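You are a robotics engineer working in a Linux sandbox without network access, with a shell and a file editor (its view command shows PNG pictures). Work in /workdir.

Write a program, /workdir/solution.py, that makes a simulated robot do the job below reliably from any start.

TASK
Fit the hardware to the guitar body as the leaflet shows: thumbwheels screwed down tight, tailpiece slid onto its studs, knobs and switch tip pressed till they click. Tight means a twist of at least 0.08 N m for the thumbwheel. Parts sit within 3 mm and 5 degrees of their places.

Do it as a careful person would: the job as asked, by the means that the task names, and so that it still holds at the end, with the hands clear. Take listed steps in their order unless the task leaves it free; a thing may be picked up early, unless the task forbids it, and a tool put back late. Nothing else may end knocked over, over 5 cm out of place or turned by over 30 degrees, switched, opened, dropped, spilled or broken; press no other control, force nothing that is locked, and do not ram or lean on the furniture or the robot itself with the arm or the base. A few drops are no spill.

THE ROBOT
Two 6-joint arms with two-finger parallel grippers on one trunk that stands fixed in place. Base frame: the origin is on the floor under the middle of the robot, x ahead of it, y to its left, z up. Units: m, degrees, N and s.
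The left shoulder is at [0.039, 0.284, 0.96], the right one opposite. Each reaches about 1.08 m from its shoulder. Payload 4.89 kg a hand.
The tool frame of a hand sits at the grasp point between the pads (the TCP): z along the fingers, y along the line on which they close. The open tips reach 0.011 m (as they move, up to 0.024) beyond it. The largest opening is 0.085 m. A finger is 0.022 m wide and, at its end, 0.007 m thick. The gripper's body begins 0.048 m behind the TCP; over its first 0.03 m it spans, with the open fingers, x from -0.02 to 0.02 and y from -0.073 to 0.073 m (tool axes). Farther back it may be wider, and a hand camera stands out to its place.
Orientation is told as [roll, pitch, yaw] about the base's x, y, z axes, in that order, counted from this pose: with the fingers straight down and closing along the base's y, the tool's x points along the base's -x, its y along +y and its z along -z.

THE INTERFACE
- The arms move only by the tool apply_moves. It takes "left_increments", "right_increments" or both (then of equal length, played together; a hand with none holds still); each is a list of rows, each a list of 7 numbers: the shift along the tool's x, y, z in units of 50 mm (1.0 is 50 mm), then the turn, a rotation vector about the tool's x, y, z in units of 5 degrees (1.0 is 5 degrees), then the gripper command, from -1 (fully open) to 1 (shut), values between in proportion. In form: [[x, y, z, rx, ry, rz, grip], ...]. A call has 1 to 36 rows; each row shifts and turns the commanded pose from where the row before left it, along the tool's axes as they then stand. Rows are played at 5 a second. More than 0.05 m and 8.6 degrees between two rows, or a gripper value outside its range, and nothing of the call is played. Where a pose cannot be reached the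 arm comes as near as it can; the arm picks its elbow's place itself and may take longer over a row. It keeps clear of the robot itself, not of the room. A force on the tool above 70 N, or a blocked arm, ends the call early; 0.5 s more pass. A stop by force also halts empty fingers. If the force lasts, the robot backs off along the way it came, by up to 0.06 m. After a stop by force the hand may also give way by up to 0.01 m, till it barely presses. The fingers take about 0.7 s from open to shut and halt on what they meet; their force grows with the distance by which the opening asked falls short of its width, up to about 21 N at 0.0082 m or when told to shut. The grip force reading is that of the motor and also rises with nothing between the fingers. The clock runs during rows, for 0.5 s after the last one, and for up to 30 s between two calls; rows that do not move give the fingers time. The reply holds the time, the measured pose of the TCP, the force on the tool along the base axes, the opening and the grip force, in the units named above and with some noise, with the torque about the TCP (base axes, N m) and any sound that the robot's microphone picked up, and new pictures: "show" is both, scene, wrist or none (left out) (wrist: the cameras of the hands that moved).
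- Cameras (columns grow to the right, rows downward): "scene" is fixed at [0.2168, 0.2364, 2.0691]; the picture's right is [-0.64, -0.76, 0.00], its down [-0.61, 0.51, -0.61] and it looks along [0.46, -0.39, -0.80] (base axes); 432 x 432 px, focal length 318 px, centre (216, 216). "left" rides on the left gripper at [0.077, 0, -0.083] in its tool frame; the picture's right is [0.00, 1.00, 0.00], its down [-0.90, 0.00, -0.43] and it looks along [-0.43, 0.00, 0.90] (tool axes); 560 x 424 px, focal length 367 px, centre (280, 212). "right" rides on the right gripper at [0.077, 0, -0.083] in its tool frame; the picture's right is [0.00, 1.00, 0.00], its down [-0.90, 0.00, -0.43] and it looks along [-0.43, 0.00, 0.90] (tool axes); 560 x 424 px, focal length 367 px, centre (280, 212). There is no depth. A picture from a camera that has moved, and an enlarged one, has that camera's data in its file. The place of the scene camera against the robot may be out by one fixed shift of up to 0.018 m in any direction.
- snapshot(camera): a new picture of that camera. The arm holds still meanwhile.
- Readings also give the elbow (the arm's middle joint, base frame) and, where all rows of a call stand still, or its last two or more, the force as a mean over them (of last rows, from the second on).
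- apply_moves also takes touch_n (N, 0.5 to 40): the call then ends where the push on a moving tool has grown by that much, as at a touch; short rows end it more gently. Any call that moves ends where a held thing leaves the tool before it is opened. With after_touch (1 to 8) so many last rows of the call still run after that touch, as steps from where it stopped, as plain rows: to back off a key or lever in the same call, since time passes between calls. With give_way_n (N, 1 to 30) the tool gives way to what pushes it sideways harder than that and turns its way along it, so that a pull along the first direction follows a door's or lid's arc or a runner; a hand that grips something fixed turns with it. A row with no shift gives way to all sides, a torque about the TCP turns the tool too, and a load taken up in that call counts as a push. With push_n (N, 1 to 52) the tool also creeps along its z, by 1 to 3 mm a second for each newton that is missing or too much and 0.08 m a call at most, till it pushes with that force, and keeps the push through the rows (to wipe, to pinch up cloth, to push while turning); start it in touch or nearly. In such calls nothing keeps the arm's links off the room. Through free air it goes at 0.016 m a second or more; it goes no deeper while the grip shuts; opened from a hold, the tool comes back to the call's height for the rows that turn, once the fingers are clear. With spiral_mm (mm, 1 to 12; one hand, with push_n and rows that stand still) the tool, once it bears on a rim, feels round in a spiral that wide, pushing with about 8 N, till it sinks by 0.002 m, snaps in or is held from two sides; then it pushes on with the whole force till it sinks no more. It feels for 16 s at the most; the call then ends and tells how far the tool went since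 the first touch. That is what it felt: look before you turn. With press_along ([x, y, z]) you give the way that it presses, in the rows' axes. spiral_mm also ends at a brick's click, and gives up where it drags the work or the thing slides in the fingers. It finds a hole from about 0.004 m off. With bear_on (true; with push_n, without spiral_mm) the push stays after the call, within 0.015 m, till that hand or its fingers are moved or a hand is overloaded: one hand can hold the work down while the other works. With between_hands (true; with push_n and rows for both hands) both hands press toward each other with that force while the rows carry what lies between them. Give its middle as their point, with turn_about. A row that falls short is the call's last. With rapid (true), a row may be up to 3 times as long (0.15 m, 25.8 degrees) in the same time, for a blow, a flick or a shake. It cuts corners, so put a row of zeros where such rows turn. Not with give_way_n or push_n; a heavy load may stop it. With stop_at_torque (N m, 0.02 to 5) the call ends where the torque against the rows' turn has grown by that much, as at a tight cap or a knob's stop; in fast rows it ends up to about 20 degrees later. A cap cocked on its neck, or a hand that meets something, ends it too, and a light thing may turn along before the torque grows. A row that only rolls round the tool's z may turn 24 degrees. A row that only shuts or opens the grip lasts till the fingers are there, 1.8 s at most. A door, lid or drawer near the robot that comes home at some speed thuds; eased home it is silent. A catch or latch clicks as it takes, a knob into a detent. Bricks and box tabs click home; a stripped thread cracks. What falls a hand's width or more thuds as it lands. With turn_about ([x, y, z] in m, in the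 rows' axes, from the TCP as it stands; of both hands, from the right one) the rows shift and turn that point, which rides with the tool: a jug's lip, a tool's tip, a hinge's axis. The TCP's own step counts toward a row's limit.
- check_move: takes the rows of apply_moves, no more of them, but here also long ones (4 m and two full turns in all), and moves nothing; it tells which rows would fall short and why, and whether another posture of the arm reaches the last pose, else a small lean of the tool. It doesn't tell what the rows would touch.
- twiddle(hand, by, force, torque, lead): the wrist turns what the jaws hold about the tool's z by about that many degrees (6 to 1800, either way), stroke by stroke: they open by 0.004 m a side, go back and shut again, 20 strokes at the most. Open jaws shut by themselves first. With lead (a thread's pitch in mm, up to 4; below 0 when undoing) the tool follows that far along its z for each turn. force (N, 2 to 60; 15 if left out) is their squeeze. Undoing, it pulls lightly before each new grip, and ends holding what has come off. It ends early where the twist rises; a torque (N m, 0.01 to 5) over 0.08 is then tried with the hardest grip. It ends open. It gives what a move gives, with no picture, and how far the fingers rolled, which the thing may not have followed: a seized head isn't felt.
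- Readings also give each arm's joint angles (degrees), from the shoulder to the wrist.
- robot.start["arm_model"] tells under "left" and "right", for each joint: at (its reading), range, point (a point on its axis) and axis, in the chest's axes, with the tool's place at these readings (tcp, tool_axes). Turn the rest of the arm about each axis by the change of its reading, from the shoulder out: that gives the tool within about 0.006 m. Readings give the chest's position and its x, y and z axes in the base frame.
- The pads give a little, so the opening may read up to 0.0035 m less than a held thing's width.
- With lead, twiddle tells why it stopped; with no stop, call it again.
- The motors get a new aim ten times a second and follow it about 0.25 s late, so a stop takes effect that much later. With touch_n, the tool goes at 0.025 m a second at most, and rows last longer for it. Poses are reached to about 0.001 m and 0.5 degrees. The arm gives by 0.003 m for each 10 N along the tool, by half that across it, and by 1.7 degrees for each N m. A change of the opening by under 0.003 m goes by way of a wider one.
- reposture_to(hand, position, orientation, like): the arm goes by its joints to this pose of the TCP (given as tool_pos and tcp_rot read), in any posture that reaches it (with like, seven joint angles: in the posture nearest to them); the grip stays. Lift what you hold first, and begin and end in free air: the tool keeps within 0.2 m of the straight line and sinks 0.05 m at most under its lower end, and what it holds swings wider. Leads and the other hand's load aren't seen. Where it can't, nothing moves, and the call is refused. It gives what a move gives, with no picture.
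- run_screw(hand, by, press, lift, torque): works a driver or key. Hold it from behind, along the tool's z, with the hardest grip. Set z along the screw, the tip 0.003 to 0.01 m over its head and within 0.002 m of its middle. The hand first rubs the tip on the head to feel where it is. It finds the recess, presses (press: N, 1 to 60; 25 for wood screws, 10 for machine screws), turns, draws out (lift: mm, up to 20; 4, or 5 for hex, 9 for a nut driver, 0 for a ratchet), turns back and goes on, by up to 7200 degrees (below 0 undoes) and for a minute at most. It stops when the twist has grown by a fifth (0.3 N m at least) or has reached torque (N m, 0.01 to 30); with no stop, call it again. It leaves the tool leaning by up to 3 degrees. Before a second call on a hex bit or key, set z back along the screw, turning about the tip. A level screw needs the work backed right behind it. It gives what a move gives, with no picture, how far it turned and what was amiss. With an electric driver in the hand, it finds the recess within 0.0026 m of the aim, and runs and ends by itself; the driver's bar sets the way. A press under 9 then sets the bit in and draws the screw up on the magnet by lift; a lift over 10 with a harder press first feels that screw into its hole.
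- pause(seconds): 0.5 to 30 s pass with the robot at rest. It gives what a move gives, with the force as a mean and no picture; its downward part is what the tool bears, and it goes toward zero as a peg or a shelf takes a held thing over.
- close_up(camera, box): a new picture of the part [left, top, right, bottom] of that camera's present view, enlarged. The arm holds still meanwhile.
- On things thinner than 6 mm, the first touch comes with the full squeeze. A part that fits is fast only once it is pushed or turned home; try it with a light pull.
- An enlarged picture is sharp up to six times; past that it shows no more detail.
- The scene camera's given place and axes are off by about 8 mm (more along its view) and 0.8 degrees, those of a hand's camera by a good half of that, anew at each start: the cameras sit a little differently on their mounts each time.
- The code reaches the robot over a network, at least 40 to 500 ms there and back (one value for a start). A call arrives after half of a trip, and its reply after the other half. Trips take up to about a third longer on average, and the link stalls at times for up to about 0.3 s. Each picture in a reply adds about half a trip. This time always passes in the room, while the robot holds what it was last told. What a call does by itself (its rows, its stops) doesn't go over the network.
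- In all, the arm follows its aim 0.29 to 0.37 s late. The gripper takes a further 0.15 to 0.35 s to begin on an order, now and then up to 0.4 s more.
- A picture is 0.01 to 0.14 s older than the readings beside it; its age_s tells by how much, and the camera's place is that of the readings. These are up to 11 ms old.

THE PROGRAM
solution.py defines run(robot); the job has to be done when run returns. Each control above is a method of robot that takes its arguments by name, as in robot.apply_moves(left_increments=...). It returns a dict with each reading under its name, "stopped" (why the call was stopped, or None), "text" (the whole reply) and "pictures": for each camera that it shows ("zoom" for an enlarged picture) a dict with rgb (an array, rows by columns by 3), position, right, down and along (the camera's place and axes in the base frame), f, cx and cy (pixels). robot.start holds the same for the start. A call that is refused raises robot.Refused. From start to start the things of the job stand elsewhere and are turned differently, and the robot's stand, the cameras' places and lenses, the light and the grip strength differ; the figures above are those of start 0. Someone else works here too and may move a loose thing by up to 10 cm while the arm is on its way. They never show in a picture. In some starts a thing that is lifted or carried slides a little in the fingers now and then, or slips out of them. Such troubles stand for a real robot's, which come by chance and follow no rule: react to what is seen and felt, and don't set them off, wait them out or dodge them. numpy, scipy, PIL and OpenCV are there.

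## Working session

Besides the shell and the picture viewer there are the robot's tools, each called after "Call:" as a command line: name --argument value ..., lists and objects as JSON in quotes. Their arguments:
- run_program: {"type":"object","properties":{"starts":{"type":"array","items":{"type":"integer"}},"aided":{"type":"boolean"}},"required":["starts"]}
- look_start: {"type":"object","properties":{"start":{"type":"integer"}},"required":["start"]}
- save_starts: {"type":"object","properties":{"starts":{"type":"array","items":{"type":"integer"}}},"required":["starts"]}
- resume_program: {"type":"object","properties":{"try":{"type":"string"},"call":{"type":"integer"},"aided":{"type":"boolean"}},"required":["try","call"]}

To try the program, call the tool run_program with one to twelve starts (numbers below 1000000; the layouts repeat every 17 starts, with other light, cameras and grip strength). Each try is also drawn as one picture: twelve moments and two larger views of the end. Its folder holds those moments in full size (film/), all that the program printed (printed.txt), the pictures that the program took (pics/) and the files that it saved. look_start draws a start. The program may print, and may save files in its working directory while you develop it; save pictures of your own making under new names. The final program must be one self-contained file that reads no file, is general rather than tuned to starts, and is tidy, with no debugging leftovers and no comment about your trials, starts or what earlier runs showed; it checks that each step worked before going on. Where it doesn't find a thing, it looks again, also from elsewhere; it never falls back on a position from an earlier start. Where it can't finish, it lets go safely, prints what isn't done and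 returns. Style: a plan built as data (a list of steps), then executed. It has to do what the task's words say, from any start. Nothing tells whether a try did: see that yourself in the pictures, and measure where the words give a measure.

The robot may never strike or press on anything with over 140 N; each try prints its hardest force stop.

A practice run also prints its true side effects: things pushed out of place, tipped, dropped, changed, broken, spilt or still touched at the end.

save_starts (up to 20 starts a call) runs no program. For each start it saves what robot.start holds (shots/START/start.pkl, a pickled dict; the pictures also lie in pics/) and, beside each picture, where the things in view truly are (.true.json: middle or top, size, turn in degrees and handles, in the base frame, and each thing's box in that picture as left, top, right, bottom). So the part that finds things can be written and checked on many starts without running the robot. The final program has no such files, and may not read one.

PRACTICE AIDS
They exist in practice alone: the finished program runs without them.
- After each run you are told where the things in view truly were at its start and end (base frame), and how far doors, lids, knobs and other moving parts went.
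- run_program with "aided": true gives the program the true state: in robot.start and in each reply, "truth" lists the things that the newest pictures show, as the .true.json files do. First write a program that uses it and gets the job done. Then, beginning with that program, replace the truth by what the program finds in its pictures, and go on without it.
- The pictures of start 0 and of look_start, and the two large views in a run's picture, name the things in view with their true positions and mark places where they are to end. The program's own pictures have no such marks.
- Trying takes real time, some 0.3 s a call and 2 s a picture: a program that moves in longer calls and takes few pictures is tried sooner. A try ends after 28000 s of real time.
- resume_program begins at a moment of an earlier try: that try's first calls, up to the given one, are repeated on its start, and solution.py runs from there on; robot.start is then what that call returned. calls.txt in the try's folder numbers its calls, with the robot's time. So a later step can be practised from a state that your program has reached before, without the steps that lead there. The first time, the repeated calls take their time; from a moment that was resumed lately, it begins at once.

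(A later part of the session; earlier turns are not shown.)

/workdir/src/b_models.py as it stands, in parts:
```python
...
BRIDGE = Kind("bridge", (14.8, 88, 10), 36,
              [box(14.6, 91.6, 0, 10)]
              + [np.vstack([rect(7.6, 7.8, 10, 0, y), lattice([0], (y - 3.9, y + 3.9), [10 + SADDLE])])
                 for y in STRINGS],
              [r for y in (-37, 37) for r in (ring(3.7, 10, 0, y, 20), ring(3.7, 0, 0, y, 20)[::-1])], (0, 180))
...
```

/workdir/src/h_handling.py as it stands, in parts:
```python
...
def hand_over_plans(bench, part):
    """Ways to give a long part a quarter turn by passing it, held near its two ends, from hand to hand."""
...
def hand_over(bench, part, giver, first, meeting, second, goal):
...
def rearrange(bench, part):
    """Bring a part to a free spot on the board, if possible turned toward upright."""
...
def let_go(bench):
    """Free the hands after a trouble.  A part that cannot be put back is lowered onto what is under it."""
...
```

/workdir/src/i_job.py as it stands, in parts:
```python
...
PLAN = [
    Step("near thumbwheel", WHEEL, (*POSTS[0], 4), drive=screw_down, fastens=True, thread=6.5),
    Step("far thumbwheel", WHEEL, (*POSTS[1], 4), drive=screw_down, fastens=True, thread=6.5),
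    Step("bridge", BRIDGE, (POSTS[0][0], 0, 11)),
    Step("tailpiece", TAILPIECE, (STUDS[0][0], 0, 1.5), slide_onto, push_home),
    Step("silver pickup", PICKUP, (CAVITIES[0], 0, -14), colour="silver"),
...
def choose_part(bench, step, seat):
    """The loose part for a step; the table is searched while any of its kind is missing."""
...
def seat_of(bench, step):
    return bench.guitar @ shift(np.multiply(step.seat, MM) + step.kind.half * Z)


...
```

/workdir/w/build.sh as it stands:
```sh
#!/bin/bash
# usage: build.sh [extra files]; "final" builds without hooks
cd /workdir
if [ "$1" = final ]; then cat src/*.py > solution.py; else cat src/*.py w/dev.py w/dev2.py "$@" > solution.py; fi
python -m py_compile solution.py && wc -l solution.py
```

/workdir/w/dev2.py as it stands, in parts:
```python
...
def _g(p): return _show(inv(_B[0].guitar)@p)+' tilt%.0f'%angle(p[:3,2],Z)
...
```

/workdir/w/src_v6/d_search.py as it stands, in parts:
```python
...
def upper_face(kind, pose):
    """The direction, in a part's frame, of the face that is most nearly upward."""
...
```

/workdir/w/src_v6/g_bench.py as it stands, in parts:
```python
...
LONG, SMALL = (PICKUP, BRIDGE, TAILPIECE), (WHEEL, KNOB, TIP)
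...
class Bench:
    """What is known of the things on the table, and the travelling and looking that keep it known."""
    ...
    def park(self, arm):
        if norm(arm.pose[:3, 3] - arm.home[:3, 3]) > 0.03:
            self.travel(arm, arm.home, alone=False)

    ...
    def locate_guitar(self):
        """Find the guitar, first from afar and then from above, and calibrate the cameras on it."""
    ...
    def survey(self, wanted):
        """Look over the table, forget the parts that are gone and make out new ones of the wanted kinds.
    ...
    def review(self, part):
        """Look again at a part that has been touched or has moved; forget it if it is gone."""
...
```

View /workdir/w/f2.png

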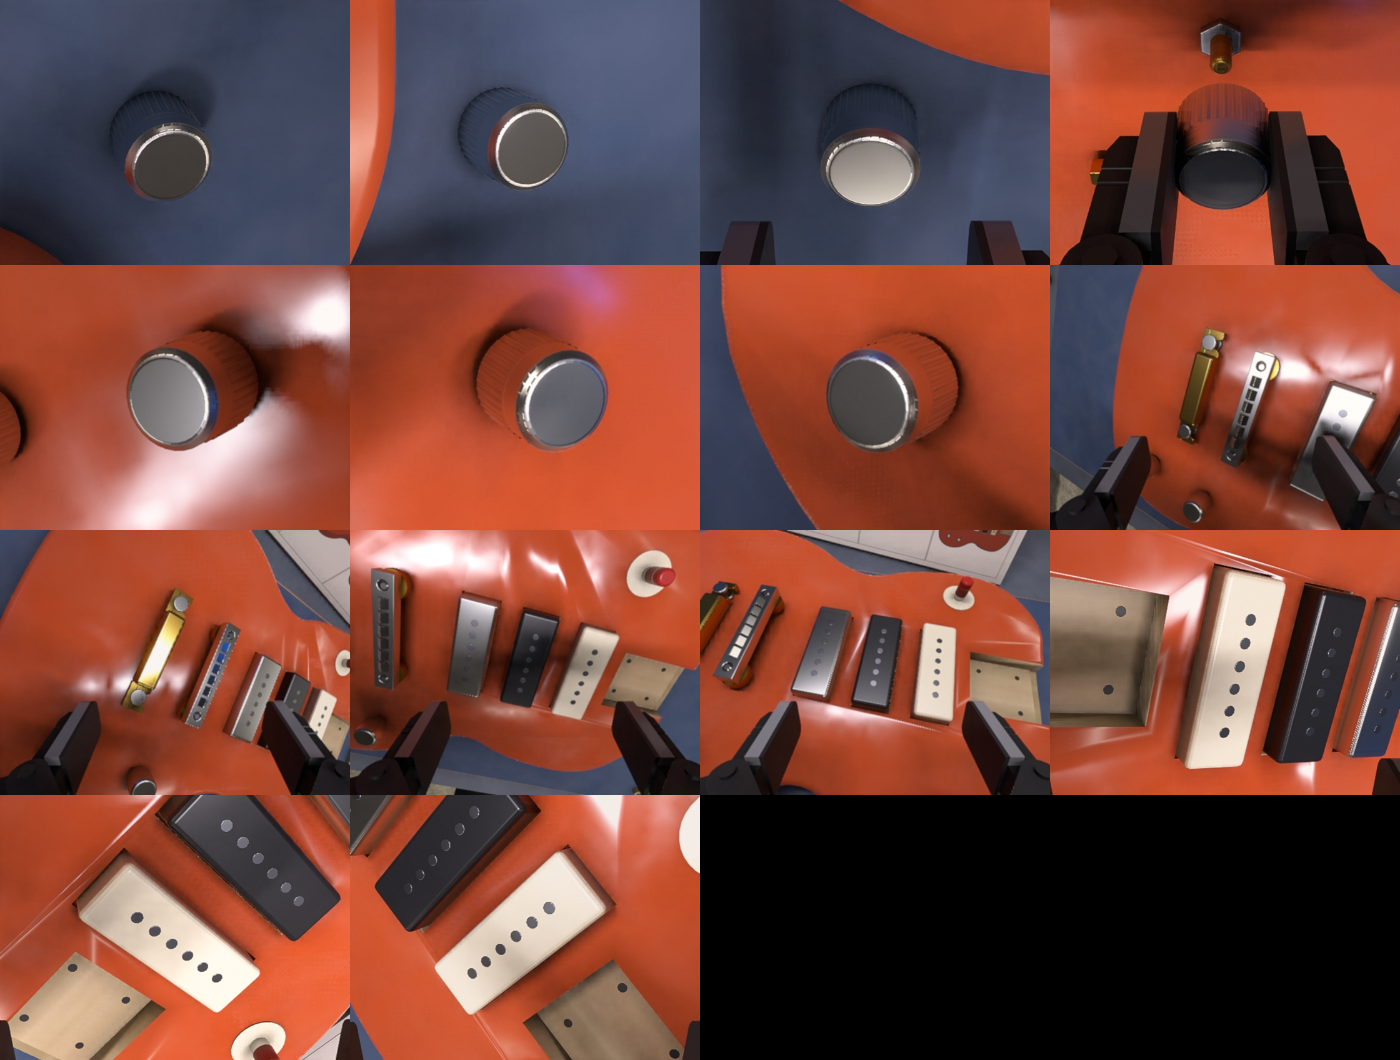

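```bash
cd /workdir && cat > w/hook_flip.py <<'E'


def _run(robot):
    global next_faces
    bench = Bench(robot, [step.kind for step in PLAN])
    bench.locate_guitar()
    bench.survey(LONG)
    step = PLAN[2]
    part = next(p for p in bench.parts if p.kind is BRIDGE)
    real = next_faces
    next_faces = lambda kind, face, grasp: [X, -X] if face[2] > 0.5 else [-Z]
    for _ in range(6):
        try:
            if not part.seen:
                bench.review(part)
            face = upper_face(BRIDGE, part.pose)
            print('down', face, _g(part.pose))
            if face[2] < -0.5:
                break
            for plan in hand_over_plans(bench, part):
                hand_over(bench, part, *plan)
                break
            else:
                rearrange(bench, part)
        except (Trouble, robot.Refused) as t:
            print('down', t); let_go(bench)
            if part not in bench.parts:
                part = choose_part(bench, step, seat_of(bench, step))
    next_faces = real
    bench.vain = []
    for _ in range(10):
        try:
            part = choose_part(bench, step, seat_of(bench, step))
            if not part.seen:
                bench.review(part)
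            face = upper_face(BRIDGE, part.pose)
            print('up', face, _g(part.pose))
            if face[2] > 0.5:
                break
            rearrange(bench, part)
        except (Trouble, robot.Refused) as t:
            print('up', t); let_go(bench)
    for arm in bench.arms:
        bench.park(arm)
E
w/build.sh w/hook_flip.py
```

```text
2038 solution.py
```

Call:
run_program --starts '[81,70,68]'

```text
start 81: the program ran to its end; ended at 598 s after 243 calls; force stops 0; side effects: none; picture: runs/025_start81/film.png
truly, at the start (base frame, m): cream pickup middle [0.628, 0.375, 0.767], turned -57.0 degrees; black pickup middle [0.781, 0.3, 0.767], turned -141.0 degrees; silver pickup middle [0.642, 0.269, 0.767], turned -74.0 degrees; saddle bridge middle [0.809, -0.287, 0.767], turned -166.0 degrees; tailpiece middle [0.766, -0.398, 0.757], turned 66.0 degrees; thumbwheel middle [0.655, -0.255, 0.765], turned -90.0 degrees; thumbwheel middle [0.655, -0.325, 0.765], turned -90.0 degrees; dome knob middle [0.622, -0.412, 0.749], turned -21.0 degrees; dome knob middle [0.876, -0.298, 0.763], turned -153.0 degrees; switch tip middle [0.606, -0.331, 0.749], turned 161.0 degrees; guitar body middle [0.835, 0.015, 0.786], turned -90.0 degrees; blue kit board middle [0.805, 0.01, 0.753], turned -90.0 degrees
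truly, at the end (base frame, m): cream pickup middle [0.628, 0.375, 0.767], turned -57.0 degrees; black pickup middle [0.781, 0.3, 0.767], turned -141.0 degrees; silver pickup middle [0.642, 0.269, 0.767], turned -74.0 degrees; saddle bridge middle [0.665, -0.042, 0.761], turned 0.0 degrees; tailpiece middle [0.761, -0.417, 0.749], turned -101.0 degrees; thumbwheel middle [0.655, -0.255, 0.765], turned -90.0 degrees; thumbwheel middle [0.655, -0.325, 0.765], turned -90.0 degrees; dome knob middle [0.622, -0.412, 0.749], turned -21.0 degrees; dome knob middle [0.876, -0.298, 0.763], turned -153.0 degrees; switch tip middle [0.606, -0.331, 0.749], turned 161.0 degrees
down [0. 0. 1.] [245.1 -25.7 -30.1] r[ 17.4 -21.3 101.7] tilt24
down [1. 0. 0.] [  -0.9 -169.2  -34.7] r[ 68.9 -69.5  68.9] tilt90
down [-0. -0. -1.] [  -0.8 -165.2  -33.8] r[ 110.2 -110.6   29.5] tilt150
up [-0. -0. -1.] [  -0.8 -165.2  -33.8] r[ 110.2 -110.6   29.5] tilt150
up [-1. -0. -0.] [  -1.8 -170.2  -34.7] r[ 69.3  69.3 -69.3] tilt90
up [0. 0. 1.] [  -0.  -169.6  -37. ] r[ -0.   -0.  -89.8] tilt0
real 912 cpu 125 sim 597.5 pics 77

start 70: the program ran to its end; ended at 763 s after 315 calls; force stops 0; side effects: none; picture: runs/025_start70/film.png
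truly, at the start (base frame, m): cream pickup middle [0.802, 0.366, 0.767], turned -78.0 degrees; black pickup middle [0.69, 0.452, 0.767], turned -4.0 degrees; silver pickup middle [0.653, 0.284, 0.762], turned 161.0 degrees; saddle bridge middle [0.786, -0.27, 0.761], turned 180.0 degrees; tailpiece middle [0.98, -0.25, 0.761], turned 7.0 degrees; thumbwheel middle [0.705, -0.205, 0.765], turned -90.0 degrees; thumbwheel middle [0.705, -0.275, 0.765], turned -90.0 degrees; dome knob middle [0.653, -0.344, 0.749], turned -93.0 degrees; dome knob middle [0.676, -0.08, 0.763], turned -148.0 degrees; switch tip middle [0.687, 0.093, 0.763], turned -120.0 degrees; blue kit board middle [0.855, 0.06, 0.753], turned -90.0 degrees
truly, at the end (base frame, m): cream pickup middle [0.802, 0.366, 0.767], turned -78.0 degrees; black pickup middle [0.69, 0.452, 0.767], turned -4.0 degrees; silver pickup middle [0.635, 0.288, 0.755], turned -17.0 degrees; saddle bridge middle [0.715, 0.008, 0.761], turned 0.0 degrees; tailpiece middle [0.98, -0.25, 0.761], turned 7.0 degrees; thumbwheel middle [0.705, -0.205, 0.765], turned -90.0 degrees; thumbwheel middle [0.705, -0.275, 0.765], turned -90.0 degrees; dome knob middle [0.653, -0.344, 0.749], turned -93.0 degrees; dome knob middle [0.676, -0.08, 0.763], turned -148.0 degrees; switch tip middle [0.687, 0.093, 0.763], turned -120.0 degrees
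down [0. 0. 1.] [278.2 -99.  -37. ] r[-0.  0. 90.] tilt0
down the bridge slipped out
down the right hand did not get there (stopped in row 1 (right hand): the held thing left the tool; the commanded pose is now the measured one)
down [0. 0. 1.] [275.1 -98.9 -37. ] r[-0.  0. 90.] tilt0
down the bridge slipped out
down the bridge is not where it was
down [0. 0. 1.] [ 210.5 -106.9  -37. ] r[ -0.    0.  107.9] tilt0
down [1. 0. 0.] [   0.5 -170.6  -34.7] r[-69.5 -69.2 -69.5] tilt90
up [-0. -0. -1.] [  -0.8 -164.5  -34. ] r[ 109.9 -111.5   28.8] tilt151
up something is in the way of the bridge
up [-1. -0. -0.] [   2.1 -167.   -34.7] r[ 68.   70.1 -68. ] tilt90
up [0. 0. 1.] [   0.5 -169.7  -37. ] r[ -0.   -0.  -90.1] tilt0
real 1187 cpu 153 sim 763.2 pics 107

start 68: the program ran to its end; ended at 749 s after 268 calls; force stops 0; side effects: none; picture: runs/025_start68/film.png
truly, at the start (base frame, m): cream pickup middle [0.721, 0.448, 0.767], turned 128.0 degrees; black pickup middle [0.694, 0.312, 0.753], turned -168.0 degrees; silver pickup middle [0.857, 0.344, 0.767], turned -112.0 degrees; saddle bridge middle [0.985, -0.287, 0.764], turned -136.0 degrees; tailpiece middle [0.702, -0.309, 0.747], turned -4.0 degrees; thumbwheel middle [0.755, -0.205, 0.765], turned -90.0 degrees; thumbwheel middle [0.755, -0.275, 0.765], turned -90.0 degrees; dome knob middle [0.791, -0.369, 0.749], turned -171.0 degrees; dome knob middle [0.821, -0.186, 0.763], turned 157.0 degrees; switch tip middle [0.733, -0.169, 0.763], turned -152.0 degrees
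truly, at the end (base frame, m): cream pickup middle [0.721, 0.448, 0.767], turned 128.0 degrees; black pickup middle [0.694, 0.312, 0.753], turned -168.0 degrees; silver pickup middle [0.857, 0.344, 0.767], turned -112.0 degrees; saddle bridge middle [0.765, 0.009, 0.761], turned 0.0 degrees; tailpiece middle [0.702, -0.309, 0.747], turned -4.0 degrees; thumbwheel middle [0.755, -0.205, 0.765], turned -90.0 degrees; dome knob middle [0.791, -0.369, 0.749], turned -171.0 degrees; dome knob middle [0.821, -0.186, 0.763], turned 157.0 degrees; switch tip middle [0.733, -0.169, 0.763], turned -152.0 degrees
down [0. 0. 1.] [295.1  52.2 -33.9] r[-32.   13.7 130.8] tilt27
down the bridge is not held as it was
down [0. 0. 1.] [  -2.3 -170.3  -36.3] r[ 0.  -0.  89.4] tilt0
down [-1. -0. -0.] [  -1.  -170.2  -33. ] r[ 69.5  69.1 -69.5] tilt90
down [-0. -0. -1.] [   0.4 -165.3  -33.4] r[110.4 109.7 -30.2] tilt149
up [-0. -0. -1.] [   0.4 -165.3  -33.4] r[110.4 109.7 -30.2] tilt149
up [-1. -0. -0.] [  -0.4 -168.2  -34.4] r[-65.9  65.6  71.7] tilt85
up [0. 0. 1.] [   0.4 -169.6  -37. ] r[  0.  -0. -90.] tilt0
real 1222 cpu 151 sim 748.9 pics 85
```

```bash
cd /workdir && grep -n "PICK\|TROUBLE\|descend\|sight\|REVIEW\|left the tool" runs/025_start70/spy.txt | cut -c1-260; echo; grep -n "PICK\|TROUBLE\|descend\|sight\|REVIEW\|left the tool" runs/025_start68/spy.txt | cut -c1-220; echo; grep -n "PICK\|TROUBLE\|descend\|sight\|REVIEW\|left the tool" runs/025_start81/spy.txt | cut -c1-220
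```

```text
118:    >> PICK bridge right [278.2 -99.  -37. ] r[-0.  0. 90.] tilt0 cost 2.0 cant 0 lean 0 open 7 tip [ 0.  20.  -0.5]
128:#100 257.6 travel<look<review r n5 [ 785.6 -250.   803.8] [-0.1, 0.0, -90.2] F[-0.7, 0.6, 0.0] T[-0.01, 0.0, 0.0] w0.0  | stopped in row 1 (right hand): the held thing left the tool; the commanded pose is now the measured one
129:    >> review TROUBLE the right hand did not get there (stopped in row 1 (right hand): the held thing left the tool; the commanded pose is now the measured one)
137:    >> REVIEW bridge [275.1 -98.9 -37. ] r[-0.  0. 90.] tilt0 fast False
138:    >> PICK bridge right [275.1 -98.9 -37. ] r[-0.  0. 90.] tilt0 cost 2.0 cant 0 lean 0 open 7 tip [ 0.  20.  -0.5]
147:#114 284.0 travel<carry<hand_over r n14 [ 759.8 -122.   854. ] [16.4, 16.2, -43.5] F[0.5, -0.8, 0.0] T[0.06, 0.01, -0.01] w0.0  | stopped in row 9 (right hand): the held thing left the tool; the commanded pose is now the measured one
163:    >> review TROUBLE the bridge is not where it was
201:    >> PICK bridge right [ 210.5 -106.9  -37. ] r[ -0.    0.  107.9] tilt0 cost 2.0 cant 0 lean 0 open 7 tip [ 0.  20.  -0.5]
211:#167 None sight_load<check_load<carry close_up right pic70
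212:    >>   sight bridge [ 1.7  0.  -2.2] [0.  0.4 0. ] a0.50
223:#178 None sight_load<check_load<carry close_up left pic71
224:    >>   sight bridge [0.7 0.  0.2] [ 0.  -2.1 -0. ] a0.61
226:#180 430.6 line<descend<set_down l n1 [716.3  32.8 781.7] [-0.2, 15.7, 89.9] F[-0.7, -0.3, 0.9] T[-0.02, 0.0, 0.02] w14.0 {'touch_n': 3} | stopped in row 1 (left hand): the force on the tool changed by as much as was asked; the commanded pose now lies on t
227:    >>   descend [-0.3  0.2  2.2]
237:    >> REVIEW bridge [   0.5 -170.6  -34.7] r[-69.5 -69.2 -69.5] tilt90 fast False
238:    >> PICK bridge left [   0.5 -170.6  -34.7] r[-69.5 -69.2 -69.5] tilt90 cost 1.7 cant 0 lean 0 open 7 tip [ -2.6 -20.    1.6]
248:#197 None sight_load<check_load<carry close_up left pic76
249:    >>   sight bridge [-5.7 -0.  16.1] [ -0.  -11.8  -0. ] a0.43
260:#208 None sight_load<check_load<carry close_up right pic77
261:    >>   sight bridge [-6.  -0.   1.3] [-0.  -3.8  0. ] a0.67
263:#210 493.9 line<descend<set_down r n1 [716.7  28.1 783.9] [0.3, 19.6, 89.2] F[-0.1, 0.6, 1.0] T[0.04, -0.03, 0.02] w14.7 {'touch_n': 3} | stopped in row 1 (right hand): the force on the tool changed by as much as was asked; the commanded pose now lies on t
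264:    >>   descend [1.2 0.  4.6]
293:    >> REVIEW bridge [  -0.8 -164.5  -34. ] r[ 109.9 -111.5   28.8] tilt151 fast False
294:    >> PICK bridge left [  -0.8 -164.5  -34. ] r[ 109.9 -111.5   28.8] tilt151 cost 6.1 cant -24 lean 30 open 6 tip [ 0.  19.  -1.9]
304:#242 None sight_load<check_load<carry close_up left pic89
305:    >>   sight bridge [-0.4  0.   2.2] [ 0.  -1.2 -0. ] a0.61
317:#254 None sight_load<check_load<carry close_up right pic90
318:    >>   sight bridge [  7.7  -0.  -13.6] [-0.  12.6  0. ] a0.36
320:#256 614.6 line<descend<set_down r n1 [714.8  35.8 792.4] [0.2, -20.2, -89.9] F[0.2, -0.6, 1.0] T[0.08, -0.01, 0.0] w11.2 {'touch_n': 3} | stopped in row 1 (right hand): the force on the tool changed by as much as was asked; the commanded pose now lies on 
321:    >>   descend [ 1.5  0.5 18.9]
324:#259 619.3 line<descend<put_back r n2 [714.5  35.7 792.4] [0.1, -20.8, -90.3] F[-1.3, -1.2, 1.9] T[0.0, 0.01, -0.01] w11.2 {'touch_n': 3} | stopped in row 2 (right hand): the force on the tool changed by as much as was asked; the commanded pose now lies on
325:    >>   descend [ 1.   0.3 23.2]
326:#260 620.6 line<descend<put_back r n1 [714.5  35.6 792.3] [0.2, -20.6, -90.3] F[0.5, -0.7, 0.5] T[0.05, 0.0, 0.01] w11.2 {'touch_n': 6} | stopped in row 1 (right hand): the force on the tool changed by as much as was asked; the commanded pose now lies on t
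327:    >>   descend [ 1.   0.2 23. ]
356:    >> REVIEW bridge [   2.1 -167.   -34.7] r[ 68.   70.1 -68. ] tilt90 fast False
357:    >> PICK bridge right [   2.1 -167.   -34.7] r[ 68.   70.1 -68. ] tilt90 cost 1.7 cant 0 lean 0 open 7 tip [ 2.6 20.   1.6]
368:#293 None sight_load<check_load<carry close_up right pic102
369:    >>   sight bridge [ 0.7 -0.  -0.8] [-0.  -0.2  0. ] a0.42
380:#304 None sight_load<check_load<carry close_up left pic103
381:    >>   sight bridge [-0.1  0.  -0.1] [0.  0.1 0. ] a0.65
383:#306 741.9 line<descend<set_down l n1 [715.5  31.7 781.1] [0.2, 15.8, 89.9] F[0.3, -0.2, -1.2] T[0.0, 0.03, -0.01] w15.1 {'touch_n': 3} | stopped in row 1 (left hand): the force on the tool changed by as much as was asked; the commanded pose now lies on th
384:    >>   descend [ 0.3 -0.6  0.4]
394:    >> REVIEW bridge [   0.5 -169.7  -37. ] r[ -0.   -0.  -90.1] tilt0 fast False

140:    >> PICK bridge right [295.1  52.2 -33.9] r[-32.   13.7 130.8] tilt27 cost 5.5 cant -24 lean 36 open 6 tip [ 0.  -3.1  2. ]
151:#115 None sight_load<check_load<carry close_up right pic50
152:    >>   sight bridge [ 2.2  0.  -4.7] [-0.   0.7 -0. ] a0.19
155:#118 370.9 line<descend<put_back r n2 [764.5  15.  782.5] [-0.1, -24.0, -90.1] F[-0.7, -0.3, 0.3] T[0.0, -0.02, -0.03] w15.2 {'touch_n': 3} | stopped in row 2 (right hand): the force on the tool changed by as much as
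156:    >>   descend [-0.4  0.7  6.8]
167:    >> REVIEW bridge [  -2.3 -170.3  -36.3] r[ 0.  -0.  89.4] tilt0 fast False
168:    >> PICK bridge left [  -2.3 -170.3  -36.3] r[ 0.  -0.  89.4] tilt0 cost 2.0 cant 0 lean 0 open 7 tip [ 0.  20.  -0.5]
178:#136 None sight_load<check_load<carry close_up left pic55
179:    >>   sight bridge [ 1.   0.  -0.8] [-0.   0.6 -0. ] a0.47
190:#147 None sight_load<check_load<carry close_up right pic56
191:    >>   sight bridge [ 0.   0.  -0.3] [ 0.   0.9 -0. ] a0.50
193:#149 442.3 line<descend<set_down r n1 [762.9  33.5 780.8] [-0.1, 16.4, 89.4] F[0.3, -1.1, 2.1] T[-0.04, -0.01, 0.0] w14.2 {'touch_n': 3} | stopped in row 1 (right hand): the force on the tool changed by as much as wa
194:    >>   descend [-0.6  0.8  0.3]
205:    >> REVIEW bridge [  -1.  -170.2  -33. ] r[ 69.5  69.1 -69.5] tilt90 fast False
206:    >> PICK bridge left [  -1.  -170.2  -33. ] r[ 69.5  69.1 -69.5] tilt90 cost 1.7 cant 0 lean 0 open 7 tip [ 2.6 20.   1.6]
217:#168 None sight_load<check_load<carry close_up left pic61
218:    >>   sight bridge [ 0.4 -0.   0.3] [0.  0.6 0. ] a0.47
229:#179 None sight_load<check_load<carry close_up right pic62
230:    >>   sight bridge [ 0.4  0.  -0. ] [ 0.   0.1 -0. ] a0.82
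232:#181 518.6 line<descend<set_down r n1 [765.3  32.9 782.6] [-0.1, 16.0, 89.5] F[-0.5, -0.2, 1.5] T[0.01, -0.03, -0.02] w14.5 {'touch_n': 3} | stopped in row 1 (right hand): the force on the tool changed by as much as 
233:    >>   descend [ 0.3 -0.2  1.1]
262:    >> REVIEW bridge [   0.4 -165.3  -33.4] r[110.4 109.7 -30.2] tilt149 fast False
263:    >> PICK bridge left [   0.4 -165.3  -33.4] r[110.4 109.7 -30.2] tilt149 cost 6.1 cant 24 lean 32 open 6 tip [  0.  -19.   -1.9]
273:#213 None sight_load<check_load<carry close_up left pic74
274:    >>   sight bridge [ 3.4 -0.  -3.3] [ 0.   2.6 -0. ] a0.31
285:#224 None sight_load<check_load<carry close_up right pic75
286:    >>   sight bridge [-0.2 -0.  -2. ] [ 0.   0.7 -0. ] a0.35
288:#226 644.6 line<descend<set_down r n1 [767.3  30.9 779.6] [0.2, 8.0, 89.6] F[-0.1, -0.6, 1.2] T[0.02, -0.04, 0.02] w14.8 {'touch_n': 3} | stopped in row 1 (right hand): the force on the tool changed by as much as was
289:    >>   descend [ 0.7 -0.3 -0. ]
300:    >> REVIEW bridge [  -0.4 -168.2  -34.4] r[-65.9  65.6  71.7] tilt85 fast False
301:    >> PICK bridge right [  -0.4 -168.2  -34.4] r[-65.9  65.6  71.7] tilt85 cost 1.8 cant 0 lean 5 open 7 tip [-0.4 20.   1.6]
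313:#246 None sight_load<check_load<carry close_up right pic80
314:    >>   sight bridge [-6.1 -0.   8.2] [-0.  -4.3  0. ] a0.41
325:#257 None sight_load<check_load<carry close_up left pic81
326:    >>   sight bridge [0.4 0.  1.9] [ 0.  -0.4 -0. ] a0.54
328:#259 726.0 line<descend<set_down l n1 [764.8  34.  782.4] [-0.6, 16.0, 89.6] F[0.5, 0.3, 1.3] T[0.01, -0.04, -0.01] w14.8 {'touch_n': 3} | stopped in row 1 (left hand): the force on the tool changed by as much as was
329:    >>   descend [0.1 0.4 2.5]
339:    >> REVIEW bridge [   0.4 -169.6  -37. ] r[  0.  -0. -90.] tilt0 fast False

130:    >> PICK bridge right [245.1 -25.7 -30.1] r[ 17.4 -21.3 101.7] tilt24 cost 2.1 cant 0 lean 24 open 7 tip [  0. -20.   1.]
141:#109 None sight_load<check_load<carry close_up right pic47
142:    >>   sight bridge [ 0.6 -0.  -0.7] [-0.   1.2 -0. ] a0.53
155:#122 None sight_load<check_load<carry close_up left pic48
156:    >>   sight bridge [-0.2 -0.   0.4] [-0.  -2.1 -0. ] a0.42
158:#124 329.9 line<descend<set_down l n1 [663.7 -18.  783.1] [-0.5, 16.1, 89.8] F[-0.4, 0.9, 0.1] T[0.02, 0.01, 0.02] w14.0 {'touch_n': 3} | stopped in row 1 (left hand): the force on the tool changed by as much as was 
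159:    >>   descend [0.1 0.3 2.2]
170:    >> REVIEW bridge [  -0.9 -169.2  -34.7] r[ 68.9 -69.5  68.9] tilt90 fast False
171:    >> PICK bridge left [  -0.9 -169.2  -34.7] r[ 68.9 -69.5  68.9] tilt90 cost 1.7 cant 0 lean 0 open 7 tip [ -2.6 -20.    1.6]
183:#144 None sight_load<check_load<carry close_up left pic53
184:    >>   sight bridge [ 0.3  0.  -0.5] [-0.   2.7 -0. ] a0.57
195:#155 None sight_load<check_load<carry close_up right pic54
196:    >>   sight bridge [-0.6  0.   0.3] [-0.  -0.5  0. ] a0.80
198:#157 402.8 line<descend<set_down r n1 [665.3 -18.6 784. ] [-0.1, 16.0, 90.1] F[0.0, 0.3, 1.0] T[-0.05, -0.02, 0.0] w14.8 {'touch_n': 3} | stopped in row 1 (right hand): the force on the tool changed by as much as was
199:    >>   descend [0.1 0.1 1.2]
227:    >> REVIEW bridge [  -0.8 -165.2  -33.8] r[ 110.2 -110.6   29.5] tilt150 fast False
228:    >> PICK bridge right [  -0.8 -165.2  -33.8] r[ 110.2 -110.6   29.5] tilt150 cost 6.0 cant -24 lean 34 open 6 tip [ 0.  18.2  0.3]
239:#189 None sight_load<check_load<carry close_up right pic66
240:    >>   sight bridge [-0.4 -0.   2. ] [ 0.  -0.3 -0. ] a0.67
251:#200 None sight_load<check_load<carry close_up left pic67
252:    >>   sight bridge [-0.4 -0.   2.9] [-0.  -4.8  0. ] a0.52
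254:#202 507.7 line<descend<set_down l n1 [663.2 -18.8 781.6] [0.0, 4.8, 90.1] F[0.2, 0.0, 0.9] T[0.01, -0.03, 0.0] w14.3 {'touch_n': 3} | stopped in row 1 (left hand): the force on the tool changed by as much as was ask
255:    >>   descend [-0.5  0.9  2.4]
266:    >> REVIEW bridge [  -1.8 -170.2  -34.7] r[ 69.3  69.3 -69.3] tilt90 fast False
267:    >> PICK bridge right [  -1.8 -170.2  -34.7] r[ 69.3  69.3 -69.3] tilt90 cost 1.7 cant 0 lean 0 open 7 tip [ 2.6 20.   1.6]
277:#220 None sight_load<check_load<carry close_up right pic72
278:    >>   sight bridge [ 1.   0.  -1.2] [0.  1.8 0. ] a0.42
289:#231 None sight_load<check_load<carry close_up left pic73
290:    >>   sight bridge [-0.   0.   0.6] [-0.  -0.2 -0. ] a0.62
292:#233 570.3 line<descend<set_down l n1 [665.1 -19.1 780.2] [-0.2, 15.7, 90.3] F[1.2, 0.2, 1.3] T[0.01, 0.01, 0.01] w14.6 {'touch_n': 3} | stopped in row 1 (left hand): the force on the tool changed by as much as was a
293:    >>   descend [ 0.  -0.2  0.6]
304:    >> REVIEW bridge [  -0.  -169.6  -37. ] r[ -0.   -0.  -89.8] tilt0 fast False
```

```bash
cd /workdir && w/build.sh final && awk 'length>120{print FILENAME": "FNR}' solution.py; python -m pyflakes solution.py 2>/dev/null; grep -n "truth\|open(\|pickle\|_note\|TODO" solution.py; cp solution.py w/solution_v7.py; rm -rf w/src_v7; cp -r src w/src_v7
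```

```text
1908 solution.py
```

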